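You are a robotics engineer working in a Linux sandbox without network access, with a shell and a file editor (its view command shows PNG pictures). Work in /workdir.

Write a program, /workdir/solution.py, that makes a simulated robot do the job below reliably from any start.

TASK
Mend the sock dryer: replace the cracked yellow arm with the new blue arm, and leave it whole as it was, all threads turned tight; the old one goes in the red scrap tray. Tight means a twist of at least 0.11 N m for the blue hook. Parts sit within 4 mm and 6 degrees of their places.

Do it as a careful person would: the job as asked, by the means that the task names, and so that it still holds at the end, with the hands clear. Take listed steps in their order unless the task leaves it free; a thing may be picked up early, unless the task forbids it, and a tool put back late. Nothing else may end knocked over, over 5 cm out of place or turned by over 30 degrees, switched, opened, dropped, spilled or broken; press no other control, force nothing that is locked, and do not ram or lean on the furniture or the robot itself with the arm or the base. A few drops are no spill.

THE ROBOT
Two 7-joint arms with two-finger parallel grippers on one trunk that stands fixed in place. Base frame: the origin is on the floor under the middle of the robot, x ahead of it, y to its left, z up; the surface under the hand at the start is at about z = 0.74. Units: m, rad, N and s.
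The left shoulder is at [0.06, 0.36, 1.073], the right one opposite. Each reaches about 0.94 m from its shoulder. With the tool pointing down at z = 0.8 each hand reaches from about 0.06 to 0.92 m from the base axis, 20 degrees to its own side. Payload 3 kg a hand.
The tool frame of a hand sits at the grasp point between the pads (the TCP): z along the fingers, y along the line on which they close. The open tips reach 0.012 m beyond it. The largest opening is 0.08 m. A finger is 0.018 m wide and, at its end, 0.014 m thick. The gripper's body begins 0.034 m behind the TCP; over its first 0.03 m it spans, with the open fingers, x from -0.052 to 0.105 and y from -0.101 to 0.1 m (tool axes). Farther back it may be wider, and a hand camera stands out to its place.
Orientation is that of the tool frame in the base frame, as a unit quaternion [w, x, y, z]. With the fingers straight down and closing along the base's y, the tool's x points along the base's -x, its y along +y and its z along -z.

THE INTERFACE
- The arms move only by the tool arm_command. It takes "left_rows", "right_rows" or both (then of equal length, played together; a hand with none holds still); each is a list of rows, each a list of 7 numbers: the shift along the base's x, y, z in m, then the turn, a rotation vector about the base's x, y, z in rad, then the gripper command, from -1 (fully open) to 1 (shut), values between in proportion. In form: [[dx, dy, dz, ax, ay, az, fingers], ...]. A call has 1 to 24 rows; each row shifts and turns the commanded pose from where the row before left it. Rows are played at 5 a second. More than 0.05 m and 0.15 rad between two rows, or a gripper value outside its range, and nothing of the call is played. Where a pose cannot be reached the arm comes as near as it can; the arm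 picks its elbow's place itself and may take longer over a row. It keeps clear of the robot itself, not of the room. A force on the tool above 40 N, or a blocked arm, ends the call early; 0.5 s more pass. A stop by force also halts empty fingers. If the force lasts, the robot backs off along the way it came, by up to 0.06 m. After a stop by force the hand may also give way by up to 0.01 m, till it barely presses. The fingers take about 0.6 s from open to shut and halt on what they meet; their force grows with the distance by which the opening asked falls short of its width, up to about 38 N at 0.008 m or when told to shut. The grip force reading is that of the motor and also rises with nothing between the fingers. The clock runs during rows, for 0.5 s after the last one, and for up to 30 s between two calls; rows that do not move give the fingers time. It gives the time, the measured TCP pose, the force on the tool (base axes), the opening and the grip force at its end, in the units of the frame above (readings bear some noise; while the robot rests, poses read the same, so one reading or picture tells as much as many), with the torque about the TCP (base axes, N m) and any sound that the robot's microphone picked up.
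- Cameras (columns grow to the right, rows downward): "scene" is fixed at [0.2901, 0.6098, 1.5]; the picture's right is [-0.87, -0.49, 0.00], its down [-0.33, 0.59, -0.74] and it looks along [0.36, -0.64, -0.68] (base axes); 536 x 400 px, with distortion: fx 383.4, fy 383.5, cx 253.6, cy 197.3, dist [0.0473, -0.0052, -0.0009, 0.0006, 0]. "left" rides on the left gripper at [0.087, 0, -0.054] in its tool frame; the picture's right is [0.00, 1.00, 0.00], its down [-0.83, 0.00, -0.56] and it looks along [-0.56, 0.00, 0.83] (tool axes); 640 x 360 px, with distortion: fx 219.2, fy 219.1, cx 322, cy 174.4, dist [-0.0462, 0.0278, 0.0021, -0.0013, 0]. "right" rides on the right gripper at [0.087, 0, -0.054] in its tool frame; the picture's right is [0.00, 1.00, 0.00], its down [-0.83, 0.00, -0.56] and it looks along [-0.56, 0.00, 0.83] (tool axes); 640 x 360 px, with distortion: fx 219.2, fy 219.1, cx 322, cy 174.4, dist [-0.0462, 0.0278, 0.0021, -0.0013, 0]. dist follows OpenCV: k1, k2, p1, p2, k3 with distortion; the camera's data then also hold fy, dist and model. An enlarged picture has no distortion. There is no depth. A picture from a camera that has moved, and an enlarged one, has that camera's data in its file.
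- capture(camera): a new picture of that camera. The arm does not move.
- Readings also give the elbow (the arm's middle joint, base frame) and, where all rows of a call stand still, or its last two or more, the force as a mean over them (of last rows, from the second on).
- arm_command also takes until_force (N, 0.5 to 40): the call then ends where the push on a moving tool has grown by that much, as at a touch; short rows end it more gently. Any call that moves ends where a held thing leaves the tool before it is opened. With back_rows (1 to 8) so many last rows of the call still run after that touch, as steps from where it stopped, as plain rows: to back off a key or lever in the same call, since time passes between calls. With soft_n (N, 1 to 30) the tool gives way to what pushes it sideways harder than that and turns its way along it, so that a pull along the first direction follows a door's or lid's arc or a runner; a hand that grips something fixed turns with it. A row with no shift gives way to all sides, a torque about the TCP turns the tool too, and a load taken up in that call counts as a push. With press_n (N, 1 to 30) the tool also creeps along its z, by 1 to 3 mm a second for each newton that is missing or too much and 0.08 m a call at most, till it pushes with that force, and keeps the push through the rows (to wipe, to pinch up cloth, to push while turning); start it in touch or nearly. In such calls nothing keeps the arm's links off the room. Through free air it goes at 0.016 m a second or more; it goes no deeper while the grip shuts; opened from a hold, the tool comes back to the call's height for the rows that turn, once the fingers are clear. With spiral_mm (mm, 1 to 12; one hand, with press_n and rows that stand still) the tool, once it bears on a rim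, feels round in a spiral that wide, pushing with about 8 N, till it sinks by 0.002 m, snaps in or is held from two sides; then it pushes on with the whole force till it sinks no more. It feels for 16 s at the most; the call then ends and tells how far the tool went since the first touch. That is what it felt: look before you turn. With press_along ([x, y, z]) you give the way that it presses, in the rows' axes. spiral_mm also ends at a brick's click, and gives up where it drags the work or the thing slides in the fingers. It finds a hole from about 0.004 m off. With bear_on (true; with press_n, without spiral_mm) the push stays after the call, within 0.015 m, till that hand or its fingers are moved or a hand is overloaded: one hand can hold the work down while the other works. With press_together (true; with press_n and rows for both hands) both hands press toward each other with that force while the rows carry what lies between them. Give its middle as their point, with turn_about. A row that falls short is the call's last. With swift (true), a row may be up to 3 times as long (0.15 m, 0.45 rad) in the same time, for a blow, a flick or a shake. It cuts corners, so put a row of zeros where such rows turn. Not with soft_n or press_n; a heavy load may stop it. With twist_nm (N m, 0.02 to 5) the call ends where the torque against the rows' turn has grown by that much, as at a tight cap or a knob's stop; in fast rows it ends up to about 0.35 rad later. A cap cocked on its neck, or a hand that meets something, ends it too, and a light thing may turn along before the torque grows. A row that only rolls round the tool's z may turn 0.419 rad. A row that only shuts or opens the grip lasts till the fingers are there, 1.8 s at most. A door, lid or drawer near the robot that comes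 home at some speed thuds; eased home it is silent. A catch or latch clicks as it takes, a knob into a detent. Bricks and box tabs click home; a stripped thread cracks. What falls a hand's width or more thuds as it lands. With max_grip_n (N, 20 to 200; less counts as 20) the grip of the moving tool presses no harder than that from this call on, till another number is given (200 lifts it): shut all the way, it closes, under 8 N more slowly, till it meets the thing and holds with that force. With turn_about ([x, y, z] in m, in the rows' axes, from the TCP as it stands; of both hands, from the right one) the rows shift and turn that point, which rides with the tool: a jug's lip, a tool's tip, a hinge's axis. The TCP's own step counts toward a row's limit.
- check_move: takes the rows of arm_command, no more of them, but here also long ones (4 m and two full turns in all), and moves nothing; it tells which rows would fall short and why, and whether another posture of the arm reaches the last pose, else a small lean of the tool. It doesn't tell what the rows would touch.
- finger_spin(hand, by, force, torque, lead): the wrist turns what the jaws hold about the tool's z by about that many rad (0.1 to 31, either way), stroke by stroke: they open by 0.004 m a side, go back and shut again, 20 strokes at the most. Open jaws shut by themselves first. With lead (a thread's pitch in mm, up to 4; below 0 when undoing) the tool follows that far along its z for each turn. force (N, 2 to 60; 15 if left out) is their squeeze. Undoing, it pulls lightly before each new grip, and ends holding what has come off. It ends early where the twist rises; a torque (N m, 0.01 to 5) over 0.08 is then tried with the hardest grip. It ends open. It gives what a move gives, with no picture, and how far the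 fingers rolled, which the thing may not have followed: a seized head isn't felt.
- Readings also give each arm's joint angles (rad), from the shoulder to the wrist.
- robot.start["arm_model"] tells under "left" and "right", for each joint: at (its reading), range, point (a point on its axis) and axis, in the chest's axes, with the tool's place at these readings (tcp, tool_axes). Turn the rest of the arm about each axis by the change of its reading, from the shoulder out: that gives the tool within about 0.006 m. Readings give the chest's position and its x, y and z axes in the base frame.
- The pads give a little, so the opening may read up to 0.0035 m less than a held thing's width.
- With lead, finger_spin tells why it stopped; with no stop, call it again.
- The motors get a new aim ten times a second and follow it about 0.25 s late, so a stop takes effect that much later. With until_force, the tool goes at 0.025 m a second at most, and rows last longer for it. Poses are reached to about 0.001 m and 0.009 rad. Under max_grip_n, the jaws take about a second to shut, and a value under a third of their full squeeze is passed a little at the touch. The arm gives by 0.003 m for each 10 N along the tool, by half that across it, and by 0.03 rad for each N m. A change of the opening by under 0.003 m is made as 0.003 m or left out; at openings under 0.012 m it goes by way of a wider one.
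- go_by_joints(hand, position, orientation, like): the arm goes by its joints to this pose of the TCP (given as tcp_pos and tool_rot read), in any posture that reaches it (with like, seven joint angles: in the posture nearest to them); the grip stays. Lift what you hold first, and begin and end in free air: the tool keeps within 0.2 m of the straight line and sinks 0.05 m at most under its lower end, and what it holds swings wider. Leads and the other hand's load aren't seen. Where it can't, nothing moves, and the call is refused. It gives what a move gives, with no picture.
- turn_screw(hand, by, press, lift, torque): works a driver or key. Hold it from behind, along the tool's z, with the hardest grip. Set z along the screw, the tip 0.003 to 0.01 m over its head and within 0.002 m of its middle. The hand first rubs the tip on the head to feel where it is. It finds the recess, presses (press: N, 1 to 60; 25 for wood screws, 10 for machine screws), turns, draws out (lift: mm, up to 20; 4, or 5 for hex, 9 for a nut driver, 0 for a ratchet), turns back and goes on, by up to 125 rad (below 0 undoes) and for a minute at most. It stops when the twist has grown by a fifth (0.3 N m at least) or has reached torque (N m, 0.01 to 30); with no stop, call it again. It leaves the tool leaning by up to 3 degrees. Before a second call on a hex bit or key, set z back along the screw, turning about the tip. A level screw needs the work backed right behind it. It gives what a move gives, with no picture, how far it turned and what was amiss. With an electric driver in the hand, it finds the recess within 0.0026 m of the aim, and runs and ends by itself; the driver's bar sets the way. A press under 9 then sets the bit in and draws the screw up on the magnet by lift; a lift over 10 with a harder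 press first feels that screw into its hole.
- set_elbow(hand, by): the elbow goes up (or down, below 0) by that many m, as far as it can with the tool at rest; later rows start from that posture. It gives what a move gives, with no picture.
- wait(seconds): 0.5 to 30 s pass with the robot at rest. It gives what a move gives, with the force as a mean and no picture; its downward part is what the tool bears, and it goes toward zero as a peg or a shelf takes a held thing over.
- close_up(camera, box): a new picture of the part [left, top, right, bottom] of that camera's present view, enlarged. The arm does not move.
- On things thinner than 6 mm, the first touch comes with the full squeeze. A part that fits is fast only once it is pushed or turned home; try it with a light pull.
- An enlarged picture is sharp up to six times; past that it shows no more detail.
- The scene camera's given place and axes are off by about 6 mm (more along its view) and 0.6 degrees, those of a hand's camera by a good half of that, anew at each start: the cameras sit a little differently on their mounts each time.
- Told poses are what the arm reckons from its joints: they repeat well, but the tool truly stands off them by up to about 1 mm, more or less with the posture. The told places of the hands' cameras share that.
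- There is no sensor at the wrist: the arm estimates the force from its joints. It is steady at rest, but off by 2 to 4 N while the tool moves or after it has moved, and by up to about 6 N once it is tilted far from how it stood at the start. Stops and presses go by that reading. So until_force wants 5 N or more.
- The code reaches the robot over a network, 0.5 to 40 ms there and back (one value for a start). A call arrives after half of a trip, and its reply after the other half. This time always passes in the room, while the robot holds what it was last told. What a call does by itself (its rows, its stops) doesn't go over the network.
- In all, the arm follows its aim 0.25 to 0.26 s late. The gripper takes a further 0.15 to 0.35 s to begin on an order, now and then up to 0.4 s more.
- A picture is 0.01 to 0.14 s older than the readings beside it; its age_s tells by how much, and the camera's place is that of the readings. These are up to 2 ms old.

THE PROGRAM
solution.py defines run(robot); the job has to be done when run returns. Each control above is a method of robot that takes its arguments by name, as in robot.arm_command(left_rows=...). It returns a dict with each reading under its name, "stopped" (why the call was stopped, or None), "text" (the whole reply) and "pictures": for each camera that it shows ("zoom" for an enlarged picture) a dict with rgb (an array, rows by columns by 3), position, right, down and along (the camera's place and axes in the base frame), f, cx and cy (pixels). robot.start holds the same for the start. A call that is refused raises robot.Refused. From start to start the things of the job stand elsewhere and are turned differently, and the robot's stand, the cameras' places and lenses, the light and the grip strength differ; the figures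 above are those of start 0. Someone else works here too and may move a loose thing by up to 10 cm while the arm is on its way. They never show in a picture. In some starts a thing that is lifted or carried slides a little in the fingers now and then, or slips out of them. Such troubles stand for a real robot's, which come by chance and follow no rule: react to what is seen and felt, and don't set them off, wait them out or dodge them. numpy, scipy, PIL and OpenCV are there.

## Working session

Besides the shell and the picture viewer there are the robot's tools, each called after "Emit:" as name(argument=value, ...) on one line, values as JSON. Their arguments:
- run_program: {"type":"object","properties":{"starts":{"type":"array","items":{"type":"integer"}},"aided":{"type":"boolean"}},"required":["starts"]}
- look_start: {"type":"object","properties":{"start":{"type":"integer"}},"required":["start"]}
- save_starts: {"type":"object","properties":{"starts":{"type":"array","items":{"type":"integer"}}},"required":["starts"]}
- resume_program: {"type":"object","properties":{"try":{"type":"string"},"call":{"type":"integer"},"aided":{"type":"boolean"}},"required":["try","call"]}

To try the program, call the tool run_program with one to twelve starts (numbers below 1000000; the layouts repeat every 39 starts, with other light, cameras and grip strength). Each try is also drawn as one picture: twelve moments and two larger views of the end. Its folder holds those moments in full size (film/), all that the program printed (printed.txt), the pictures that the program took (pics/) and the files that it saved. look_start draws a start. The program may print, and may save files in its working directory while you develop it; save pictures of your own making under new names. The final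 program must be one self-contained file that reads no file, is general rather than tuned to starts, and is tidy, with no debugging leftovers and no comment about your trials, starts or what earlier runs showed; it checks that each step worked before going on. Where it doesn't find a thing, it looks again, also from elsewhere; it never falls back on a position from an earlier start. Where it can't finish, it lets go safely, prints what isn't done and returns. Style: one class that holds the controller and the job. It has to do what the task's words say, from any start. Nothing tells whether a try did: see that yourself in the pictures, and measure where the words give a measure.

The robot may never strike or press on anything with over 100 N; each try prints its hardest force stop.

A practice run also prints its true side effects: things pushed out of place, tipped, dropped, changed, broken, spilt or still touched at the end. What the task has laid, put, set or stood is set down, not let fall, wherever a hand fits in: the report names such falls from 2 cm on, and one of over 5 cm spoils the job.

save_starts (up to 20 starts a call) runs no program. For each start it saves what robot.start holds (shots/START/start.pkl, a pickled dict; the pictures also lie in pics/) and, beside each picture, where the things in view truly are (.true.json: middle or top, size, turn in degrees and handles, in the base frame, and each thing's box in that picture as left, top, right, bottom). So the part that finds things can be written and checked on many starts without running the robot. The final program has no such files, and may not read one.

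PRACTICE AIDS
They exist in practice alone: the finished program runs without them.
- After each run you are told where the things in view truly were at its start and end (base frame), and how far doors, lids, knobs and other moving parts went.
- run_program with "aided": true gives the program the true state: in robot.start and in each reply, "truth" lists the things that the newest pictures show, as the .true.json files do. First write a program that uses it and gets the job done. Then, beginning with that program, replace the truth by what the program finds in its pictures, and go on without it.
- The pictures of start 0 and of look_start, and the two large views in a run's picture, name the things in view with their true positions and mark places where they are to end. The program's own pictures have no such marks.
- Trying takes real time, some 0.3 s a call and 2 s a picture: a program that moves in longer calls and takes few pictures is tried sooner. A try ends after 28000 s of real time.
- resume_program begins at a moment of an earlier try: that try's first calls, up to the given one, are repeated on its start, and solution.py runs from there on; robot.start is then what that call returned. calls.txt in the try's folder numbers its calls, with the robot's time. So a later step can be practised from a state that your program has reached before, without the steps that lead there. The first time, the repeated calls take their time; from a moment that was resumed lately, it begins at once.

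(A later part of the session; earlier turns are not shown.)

Emit:
run_program(starts=[200,201,202,203,204,205,206,207,208,209,210,211])

```text
start 200: the program ran to its end; ended at 605 s after 376 calls; force stops 0; side effects: none; picture: runs/100_start200/film.png
truly, at the start (base frame, m): blue arm middle [0.73, -0.095, 0.785], turned -90.0 degrees; blue arm middle [0.812, -0.047, 0.785], turned -30.0 degrees; blue arm middle [0.812, 0.047, 0.785], turned 30.0 degrees; blue arm middle [0.73, 0.094, 0.785], turned 90.0 degrees; blue arm middle [0.723, -0.33, 0.797], turned 0.0 degrees; blue arm middle [0.648, -0.047, 0.785], turned -150.0 degrees; hub lid middle [0.73, 0.0, 0.83], turned -90.0 degrees; blue hook middle [0.73, 0.0, 0.882], turned -90.0 degrees; cracked yellow arm middle [0.648, 0.047, 0.785], turned 150.0 degrees; scrap tray top [0.73, 0.34, 0.744], turned -90.0 degrees; red scrap tray middle [0.73, 0.34, 0.755], turned -90.0 degrees
truly, at the end (base frame, m): blue arm middle [0.73, -0.095, 0.785], turned -90.0 degrees; blue arm middle [0.812, -0.047, 0.785], turned -30.0 degrees; blue arm middle [0.812, 0.047, 0.785], turned 30.0 degrees; blue arm middle [0.73, 0.094, 0.785], turned 90.0 degrees; blue arm middle [0.648, 0.047, 0.785], turned 150.0 degrees; blue arm middle [0.648, -0.048, 0.785], turned -150.0 degrees; hub lid middle [0.73, 0.0, 0.83], turned -93.0 degrees; blue hook middle [0.73, 0.0, 0.882], turned -91.0 degrees; cracked yellow arm middle [0.724, 0.311, 0.749], turned 177.0 degrees; scrap tray top [0.73, 0.339, 0.744], turned -90.0 degrees
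The hook bore a twist of 0.41 N m.
The arm is replaced and the old one is in the tray. The hook is tight, 0.7 degrees askew.
The dryer is mended.

start 201: the program ran to its end; ended at 588 s after 375 calls; force stops 0; side effects: none; picture: runs/100_start201/film.png
truly, at the start (base frame, m): blue arm middle [0.78, -0.195, 0.785], turned -90.0 degrees; blue arm middle [0.862, -0.147, 0.785], turned -30.0 degrees; blue arm middle [0.862, -0.053, 0.785], turned 30.0 degrees; blue arm middle [0.78, -0.006, 0.785], turned 90.0 degrees; blue arm middle [0.773, -0.43, 0.797], turned 0.0 degrees; blue arm middle [0.698, -0.147, 0.785], turned -150.0 degrees; hub lid middle [0.78, -0.1, 0.83], turned -90.0 degrees; blue hook middle [0.78, -0.1, 0.882], turned -90.0 degrees; cracked yellow arm middle [0.698, -0.053, 0.785], turned 150.0 degrees; scrap tray top [0.78, 0.24, 0.744], turned -90.0 degrees
truly, at the end (base frame, m): blue arm middle [0.78, -0.195, 0.785], turned -90.0 degrees; blue arm middle [0.862, -0.147, 0.785], turned -30.0 degrees; blue arm middle [0.862, -0.053, 0.785], turned 30.0 degrees; blue arm middle [0.78, -0.006, 0.785], turned 90.0 degrees; blue arm middle [0.698, -0.053, 0.785], turned 150.0 degrees; blue arm middle [0.698, -0.147, 0.785], turned -150.0 degrees; hub lid middle [0.78, -0.099, 0.83], turned -90.0 degrees; blue hook middle [0.78, -0.1, 0.882], turned -91.0 degrees; cracked yellow arm middle [0.774, 0.205, 0.749], turned 177.0 degrees; scrap tray top [0.78, 0.24, 0.744], turned -90.0 degrees
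The hook bore a twist of 0.57 N m.
The arm is replaced and the old one is in the tray. The hook is tight, 0.8 degrees askew.
The dryer is mended.

start 202: the program ran to its end; ended at 580 s after 373 calls; force stops 0; side effects: none; picture: runs/100_start202/film.png
truly, at the start (base frame, m): blue arm middle [0.68, -0.045, 0.785], turned -90.0 degrees; blue arm middle [0.762, 0.003, 0.785], turned -30.0 degrees; blue arm middle [0.762, 0.097, 0.785], turned 30.0 degrees; blue arm middle [0.68, 0.144, 0.785], turned 90.0 degrees; blue arm middle [0.673, -0.28, 0.797], turned 0.0 degrees; blue arm middle [0.598, 0.003, 0.785], turned -150.0 degrees; hub lid middle [0.68, 0.05, 0.83], turned -90.0 degrees; blue hook middle [0.68, 0.05, 0.882], turned -90.0 degrees; cracked yellow arm middle [0.598, 0.097, 0.785], turned 150.0 degrees; scrap tray top [0.68, 0.39, 0.744], turned -90.0 degrees; red scrap tray middle [0.68, 0.39, 0.755], turned -90.0 degrees
truly, at the end (base frame, m): blue arm middle [0.68, -0.045, 0.785], turned -90.0 degrees; blue arm middle [0.762, 0.003, 0.785], turned -30.0 degrees; blue arm middle [0.762, 0.097, 0.785], turned 30.0 degrees; blue arm middle [0.68, 0.144, 0.785], turned 90.0 degrees; blue arm middle [0.598, 0.097, 0.785], turned 150.0 degrees; blue arm middle [0.598, 0.003, 0.785], turned -150.0 degrees; hub lid middle [0.68, 0.05, 0.83], turned -82.0 degrees; blue hook middle [0.68, 0.05, 0.882], turned -85.0 degrees; cracked yellow arm middle [0.671, 0.355, 0.749], turned 178.0 degrees; scrap tray top [0.68, 0.39, 0.744], turned -90.0 degrees
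The hook bore a twist of 0.46 N m.
The arm is replaced and the old one is in the tray. The hook is tight, 4.6 degrees askew.
The dryer is mended.

start 203: the program ran to its end; ended at 640 s after 398 calls; force stops 0; side effects: none; picture: runs/100_start203/film.png
truly, at the start (base frame, m): blue arm middle [0.68, -0.145, 0.785], turned -90.0 degrees; blue arm middle [0.762, -0.097, 0.785], turned -30.0 degrees; blue arm middle [0.762, -0.003, 0.785], turned 30.0 degrees; blue arm middle [0.68, 0.044, 0.785], turned 90.0 degrees; blue arm middle [0.673, -0.38, 0.797], turned 0.0 degrees; blue arm middle [0.598, -0.097, 0.785], turned -150.0 degrees; hub lid middle [0.68, -0.05, 0.83], turned -90.0 degrees; blue hook middle [0.68, -0.05, 0.882], turned -90.0 degrees; cracked yellow arm middle [0.598, -0.003, 0.785], turned 150.0 degrees; scrap tray top [0.68, 0.29, 0.744], turned -90.0 degrees
truly, at the end (base frame, m): blue arm middle [0.68, -0.145, 0.785], turned -90.0 degrees; blue arm middle [0.762, -0.098, 0.785], turned -30.0 degrees; blue arm middle [0.762, -0.003, 0.785], turned 30.0 degrees; blue arm middle [0.68, 0.044, 0.785], turned 90.0 degrees; blue arm middle [0.598, -0.003, 0.785], turned 150.0 degrees; blue arm middle [0.598, -0.098, 0.785], turned -150.0 degrees; hub lid middle [0.68, -0.049, 0.83], turned -92.0 degrees; blue hook middle [0.68, -0.05, 0.882], turned -89.0 degrees; cracked yellow arm middle [0.674, 0.259, 0.749], turned 176.0 degrees; scrap tray top [0.68, 0.29, 0.744], turned -90.0 degrees
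The hook bore a twist of 0.25 N m.
The hook bore a twist of 0.34 N m.
The arm is replaced and the old one is in the tray. The hook is tight, 1.7 degrees askew.
The dryer is mended.

start 204: the program ran to its end; ended at 588 s after 382 calls; force stops 0; side effects: none; picture: runs/100_start204/film.png
truly, at the start (base frame, m): blue arm middle [0.68, -0.145, 0.785], turned -90.0 degrees; blue arm middle [0.762, -0.097, 0.785], turned -30.0 degrees; blue arm middle [0.762, -0.003, 0.785], turned 30.0 degrees; blue arm middle [0.68, 0.044, 0.785], turned 90.0 degrees; blue arm middle [0.673, -0.38, 0.797], turned 0.0 degrees; blue arm middle [0.598, -0.097, 0.785], turned -150.0 degrees; hub lid middle [0.68, -0.05, 0.83], turned -90.0 degrees; blue hook middle [0.68, -0.05, 0.882], turned -90.0 degrees; cracked yellow arm middle [0.598, -0.003, 0.785], turned 150.0 degrees; scrap tray top [0.68, 0.29, 0.744], turned -90.0 degrees; red scrap tray middle [0.68, 0.29, 0.755], turned -90.0 degrees; leaflet middle [0.972, 0.037, 0.873], turned -97.0 degrees
truly, at the end (base frame, m): blue arm middle [0.68, -0.145, 0.785], turned -90.0 degrees; blue arm middle [0.762, -0.097, 0.785], turned -30.0 degrees; blue arm middle [0.762, -0.003, 0.785], turned 30.0 degrees; blue arm middle [0.68, 0.044, 0.785], turned 90.0 degrees; blue arm middle [0.598, -0.003, 0.785], turned 150.0 degrees; blue arm middle [0.598, -0.097, 0.785], turned -150.0 degrees; hub lid middle [0.68, -0.051, 0.83], turned -91.0 degrees; blue hook middle [0.68, -0.05, 0.882], turned -92.0 degrees; cracked yellow arm middle [0.674, 0.261, 0.749], turned 179.0 degrees; scrap tray top [0.68, 0.289, 0.744], turned -90.0 degrees
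The hook bore a twist of 0.43 N m.
The arm is replaced and the old one is in the tray. The hook is tight, 2.0 degrees askew.
The dryer is mended.

start 205: the program ran to its end; ended at 581 s after 363 calls; force stops 0; side effects: none; picture: runs/100_start205/film.png
truly, at the start (base frame, m): blue arm middle [0.68, -0.145, 0.785], turned -90.0 degrees; blue arm middle [0.762, -0.097, 0.785], turned -30.0 degrees; blue arm middle [0.762, -0.003, 0.785], turned 30.0 degrees; blue arm middle [0.68, 0.045, 0.785], turned 90.0 degrees; blue arm middle [0.673, -0.38, 0.797], turned 0.0 degrees; blue arm middle [0.598, -0.097, 0.785], turned -150.0 degrees; hub lid middle [0.68, -0.05, 0.83], turned -90.0 degrees; blue hook middle [0.68, -0.05, 0.882], turned -90.0 degrees; cracked yellow arm middle [0.598, -0.003, 0.785], turned 150.0 degrees; scrap tray top [0.68, 0.29, 0.744], turned -90.0 degrees; red scrap tray middle [0.68, 0.29, 0.755], turned -90.0 degrees
truly, at the end (base frame, m): blue arm middle [0.68, -0.145, 0.785], turned -90.0 degrees; blue arm middle [0.762, -0.097, 0.785], turned -30.0 degrees; blue arm middle [0.762, -0.003, 0.785], turned 30.0 degrees; blue arm middle [0.68, 0.045, 0.785], turned 90.0 degrees; blue arm middle [0.598, -0.003, 0.785], turned 150.0 degrees; blue arm middle [0.598, -0.097, 0.785], turned -150.0 degrees; hub lid middle [0.68, -0.05, 0.83], turned -89.0 degrees; blue hook middle [0.68, -0.05, 0.882], turned -88.0 degrees; cracked yellow arm middle [0.675, 0.265, 0.749], turned 178.0 degrees; scrap tray top [0.68, 0.29, 0.744], turned -90.0 degrees
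The hook bore a twist of 0.27 N m.
The arm is replaced and the old one is in the tray. The hook is tight, 1.5 degrees askew.
The dryer is mended.

start 206: the program ran to its end; ended at 725 s after 455 calls; force stops 1, the hardest at 40 N; side effects: none; picture: runs/100_start206/film.png
truly, at the start (base frame, m): blue arm middle [0.68, -0.145, 0.785], turned -90.0 degrees; blue arm middle [0.762, -0.097, 0.785], turned -30.0 degrees; blue arm middle [0.762, -0.003, 0.785], turned 30.0 degrees; blue arm middle [0.68, 0.044, 0.785], turned 90.0 degrees; blue arm middle [0.673, -0.38, 0.797], turned 0.0 degrees; blue arm middle [0.598, -0.097, 0.785], turned -150.0 degrees; hub lid middle [0.68, -0.05, 0.83], turned -90.0 degrees; blue hook middle [0.68, -0.05, 0.882], turned -90.0 degrees; cracked yellow arm middle [0.598, -0.003, 0.785], turned 150.0 degrees; scrap tray top [0.68, 0.29, 0.744], turned -90.0 degrees; red scrap tray middle [0.68, 0.29, 0.755], turned -90.0 degrees
truly, at the end (base frame, m): blue arm middle [0.68, -0.145, 0.785], turned -90.0 degrees; blue arm middle [0.762, -0.098, 0.785], turned -30.0 degrees; blue arm middle [0.762, -0.003, 0.785], turned 30.0 degrees; blue arm middle [0.68, 0.044, 0.785], turned 90.0 degrees; blue arm middle [0.598, -0.002, 0.785], turned 150.0 degrees; blue arm middle [0.598, -0.097, 0.785], turned -150.0 degrees; hub lid middle [0.679, -0.051, 0.83], turned -75.0 degrees; blue hook middle [0.68, -0.05, 0.882], turned -91.0 degrees; cracked yellow arm middle [0.67, 0.255, 0.749], turned 178.0 degrees; scrap tray top [0.68, 0.29, 0.744], turned -90.0 degrees
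Trouble: the fingers missed the lid.
The hook bore a twist of 0.33 N m.
The arm is replaced and the old one is in the tray. The hook is tight, 1.1 degrees askew.
The dryer is mended.

start 207: the program ran to its end; ended at 600 s after 374 calls; force stops 0; side effects: none; picture: runs/100_start207/film.png
truly, at the start (base frame, m): blue arm middle [0.73, -0.245, 0.785], turned -90.0 degrees; blue arm middle [0.812, -0.197, 0.785], turned -30.0 degrees; blue arm middle [0.812, -0.103, 0.785], turned 30.0 degrees; blue arm middle [0.73, -0.055, 0.785], turned 90.0 degrees; blue arm middle [0.723, -0.48, 0.797], turned 0.0 degrees; blue arm middle [0.648, -0.197, 0.785], turned -150.0 degrees; hub lid middle [0.73, -0.15, 0.83], turned -90.0 degrees; blue hook middle [0.73, -0.15, 0.882], turned -90.0 degrees; cracked yellow arm middle [0.648, -0.103, 0.785], turned 150.0 degrees; scrap tray top [0.73, 0.19, 0.744], turned -90.0 degrees
truly, at the end (base frame, m): blue arm middle [0.73, -0.245, 0.785], turned -90.0 degrees; blue arm middle [0.812, -0.197, 0.785], turned -30.0 degrees; blue arm middle [0.812, -0.103, 0.785], turned 30.0 degrees; blue arm middle [0.73, -0.055, 0.785], turned 90.0 degrees; blue arm middle [0.648, -0.102, 0.785], turned 150.0 degrees; blue arm middle [0.648, -0.197, 0.785], turned -150.0 degrees; hub lid middle [0.73, -0.15, 0.83], turned -85.0 degrees; blue hook middle [0.73, -0.15, 0.882], turned -92.0 degrees; cracked yellow arm middle [0.721, 0.156, 0.749], turned 177.0 degrees; scrap tray top [0.73, 0.19, 0.744], turned -90.0 degrees
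Trouble: the lid slipped out of the right hand.
The hook bore a twist of 0.42 N m.
The arm is replaced and the old one is in the tray. The hook is tight, 1.6 degrees askew.
The dryer is mended.

start 208: the program ran to its end; ended at 608 s after 395 calls; force stops 0; side effects: none; picture: runs/100_start208/film.png
truly, at the start (base frame, m): blue arm middle [0.78, -0.045, 0.785], turned -90.0 degrees; blue arm middle [0.862, 0.003, 0.785], turned -30.0 degrees; blue arm middle [0.862, 0.097, 0.785], turned 30.0 degrees; blue arm middle [0.78, 0.144, 0.785], turned 90.0 degrees; blue arm middle [0.773, -0.28, 0.797], turned 0.0 degrees; blue arm middle [0.698, 0.003, 0.785], turned -150.0 degrees; hub lid middle [0.78, 0.05, 0.83], turned -90.0 degrees; blue hook middle [0.78, 0.05, 0.882], turned -90.0 degrees; cracked yellow arm middle [0.698, 0.097, 0.785], turned 150.0 degrees; scrap tray top [0.78, 0.39, 0.744], turned -90.0 degrees
truly, at the end (base frame, m): blue arm middle [0.78, -0.045, 0.785], turned -90.0 degrees; blue arm middle [0.862, 0.003, 0.785], turned -30.0 degrees; blue arm middle [0.862, 0.097, 0.785], turned 30.0 degrees; blue arm middle [0.78, 0.144, 0.785], turned 90.0 degrees; blue arm middle [0.698, 0.097, 0.785], turned 150.0 degrees; blue arm middle [0.698, 0.002, 0.785], turned -150.0 degrees; hub lid middle [0.78, 0.05, 0.83], turned -89.0 degrees; blue hook middle [0.78, 0.05, 0.882], turned -90.0 degrees; cracked yellow arm middle [0.772, 0.36, 0.749], turned 174.0 degrees; scrap tray top [0.78, 0.39, 0.744], turned -90.0 degrees
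The hook bore a twist of 0.59 N m.
The arm is replaced and the old one is in the tray. The hook is tight, 0.7 degrees askew.
The dryer is mended.

start 209: the program ran to its end; ended at 585 s after 376 calls; force stops 0; side effects: none; picture: runs/100_start209/film.png
truly, at the start (base frame, m): blue arm middle [0.68, -0.145, 0.785], turned -90.0 degrees; blue arm middle [0.762, -0.097, 0.785], turned -30.0 degrees; blue arm middle [0.762, -0.003, 0.785], turned 30.0 degrees; blue arm middle [0.68, 0.045, 0.785], turned 90.0 degrees; blue arm middle [0.673, -0.38, 0.797], turned 0.0 degrees; blue arm middle [0.598, -0.097, 0.785], turned -150.0 degrees; hub lid middle [0.68, -0.05, 0.83], turned -90.0 degrees; blue hook middle [0.68, -0.05, 0.882], turned -90.0 degrees; cracked yellow arm middle [0.598, -0.003, 0.785], turned 150.0 degrees; scrap tray top [0.68, 0.29, 0.744], turned -90.0 degrees; red scrap tray middle [0.68, 0.29, 0.755], turned -90.0 degrees
truly, at the end (base frame, m): blue arm middle [0.68, -0.145, 0.785], turned -90.0 degrees; blue arm middle [0.762, -0.097, 0.785], turned -30.0 degrees; blue arm middle [0.762, -0.003, 0.785], turned 30.0 degrees; blue arm middle [0.68, 0.045, 0.785], turned 90.0 degrees; blue arm middle [0.598, -0.003, 0.785], turned 150.0 degrees; blue arm middle [0.598, -0.097, 0.785], turned -150.0 degrees; hub lid middle [0.68, -0.051, 0.83], turned -90.0 degrees; blue hook middle [0.68, -0.05, 0.882], turned -87.0 degrees; cracked yellow arm middle [0.674, 0.258, 0.749], turned 177.0 degrees; scrap tray top [0.68, 0.29, 0.744], turned -90.0 degrees
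The hook bore a twist of 0.30 N m.
The arm is replaced and the old one is in the tray. The hook is tight, 3.5 degrees askew.
The dryer is mended.

start 210: the program ran to its end; ended at 594 s after 374 calls; force stops 0; side effects: none; picture: runs/100_start210/film.png
truly, at the start (base frame, m): blue arm middle [0.68, -0.245, 0.785], turned -90.0 degrees; blue arm middle [0.762, -0.197, 0.785], turned -30.0 degrees; blue arm middle [0.762, -0.103, 0.785], turned 30.0 degrees; blue arm middle [0.68, -0.056, 0.785], turned 90.0 degrees; blue arm middle [0.673, -0.48, 0.797], turned 0.0 degrees; blue arm middle [0.598, -0.197, 0.785], turned -150.0 degrees; hub lid middle [0.68, -0.15, 0.83], turned -90.0 degrees; blue hook middle [0.68, -0.15, 0.882], turned -90.0 degrees; cracked yellow arm middle [0.598, -0.103, 0.785], turned 150.0 degrees; scrap tray top [0.68, 0.19, 0.744], turned -90.0 degrees; red scrap tray middle [0.68, 0.19, 0.755], turned -90.0 degrees
truly, at the end (base frame, m): blue arm middle [0.68, -0.245, 0.785], turned -90.0 degrees; blue arm middle [0.762, -0.197, 0.785], turned -30.0 degrees; blue arm middle [0.762, -0.103, 0.785], turned 30.0 degrees; blue arm middle [0.68, -0.056, 0.785], turned 90.0 degrees; blue arm middle [0.598, -0.103, 0.785], turned 150.0 degrees; blue arm middle [0.598, -0.197, 0.785], turned -150.0 degrees; hub lid middle [0.68, -0.15, 0.83], turned -88.0 degrees; blue hook middle [0.68, -0.15, 0.882], turned -90.0 degrees; cracked yellow arm middle [0.679, 0.157, 0.749], turned 178.0 degrees; scrap tray top [0.68, 0.19, 0.744], turned -90.0 degrees
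The hook bore a twist of 0.49 N m.
The arm is replaced and the old one is in the tray. The hook is tight, 0.3 degrees askew.
The dryer is mended.

start 211: the program ran to its end; ended at 593 s after 372 calls; force stops 0; side effects: none; picture: runs/100_start211/film.png
truly, at the start (base frame, m): blue arm middle [0.68, -0.095, 0.785], turned -90.0 degrees; blue arm middle [0.762, -0.047, 0.785], turned -30.0 degrees; blue arm middle [0.762, 0.047, 0.785], turned 30.0 degrees; blue arm middle [0.68, 0.094, 0.785], turned 90.0 degrees; blue arm middle [0.673, -0.33, 0.797], turned 0.0 degrees; blue arm middle [0.598, -0.047, 0.785], turned -150.0 degrees; hub lid middle [0.68, 0.0, 0.83], turned -90.0 degrees; blue hook middle [0.68, 0.0, 0.882], turned -90.0 degrees; cracked yellow arm middle [0.598, 0.047, 0.785], turned 150.0 degrees; scrap tray top [0.68, 0.34, 0.744], turned -90.0 degrees
truly, at the end (base frame, m): blue arm middle [0.68, -0.095, 0.785], turned -90.0 degrees; blue arm middle [0.762, -0.047, 0.785], turned -30.0 degrees; blue arm middle [0.762, 0.047, 0.785], turned 30.0 degrees; blue arm middle [0.68, 0.094, 0.785], turned 90.0 degrees; blue arm middle [0.598, 0.047, 0.785], turned 150.0 degrees; blue arm middle [0.598, -0.048, 0.785], turned -150.0 degrees; hub lid middle [0.679, -0.001, 0.83], turned -93.0 degrees; blue hook middle [0.68, 0.0, 0.882], turned -89.0 degrees; cracked yellow arm middle [0.672, 0.308, 0.749], turned 175.0 degrees; scrap tray top [0.68, 0.34, 0.744], turned -90.0 degrees
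The hook bore a twist of 0.45 N m.
The arm is replaced and the old one is in the tray. The hook is tight, 1.0 degrees askew.
The dryer is mended.
```

```bash
cd /workdir && cmp solution.py src/main.py && cmp solution.py src/main_100.py; ls; ls -d */ ; ls runs 2>/dev/null | tail -20
```

```text
base.py
dd.sh
dev.py
dev.sh
dips.sh
dr.py
drop.py
e1.py
e10.py
e2.py
e3.py
e4.py
e5.py
e6.py
e7.py
e8.py
e9.py
ed.py
final.sh
hk.py
lg.sh
lp.sh
m.png
m1.py
m2.png
m2.py
mk.sh
mont.py
mounts.pkl
off.py
pics
py
res.sh
runs
shots
solution.py
src
start0
t1.py
t2.py
t3.py
t4.py
tab.py
tm.sh
vis0.py
pics/
runs/
shots/
src/
start0/
092_start191
093_start191
094_start191
095_start191
096_start191
097_start196
098_start197
099_start196
100_start200
100_start201
100_start202
100_start203
100_start204
100_start205
100_start206
100_start207
100_start208
100_start209
100_start210
100_start211
```

```bash
cd /workdir && cat > mo.py <<'E'
import sys,glob,cv2,numpy as np
r=sys.argv[1]
ims=[]
for d in sorted(glob.glob(f'runs/{r}_start*')):
    im=cv2.imread(d+'/film.png')[600:,:640].copy()
    cv2.putText(im,d.split('start')[1],(10,60),0,1,(0,0,255),2)
    ims.append(im)
while len(ims)%4: ims.append(ims[0]*0)
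cv2.imwrite('m.png',np.vstack([np.hstack(ims[i:i+4]) for i in range(0,len(ims),4)]))
E
./py mo.py 100; ls runs/100_start202; cat runs/100_start202/printed.txt
```

```text
calls.txt
film
film.png
pics
printed.txt
solution.py
The hook bore a twist of 0.46 N m.
The arm is replaced and the old one is in the tray. The hook is tight, 4.6 degrees askew.
The dryer is mended.
```

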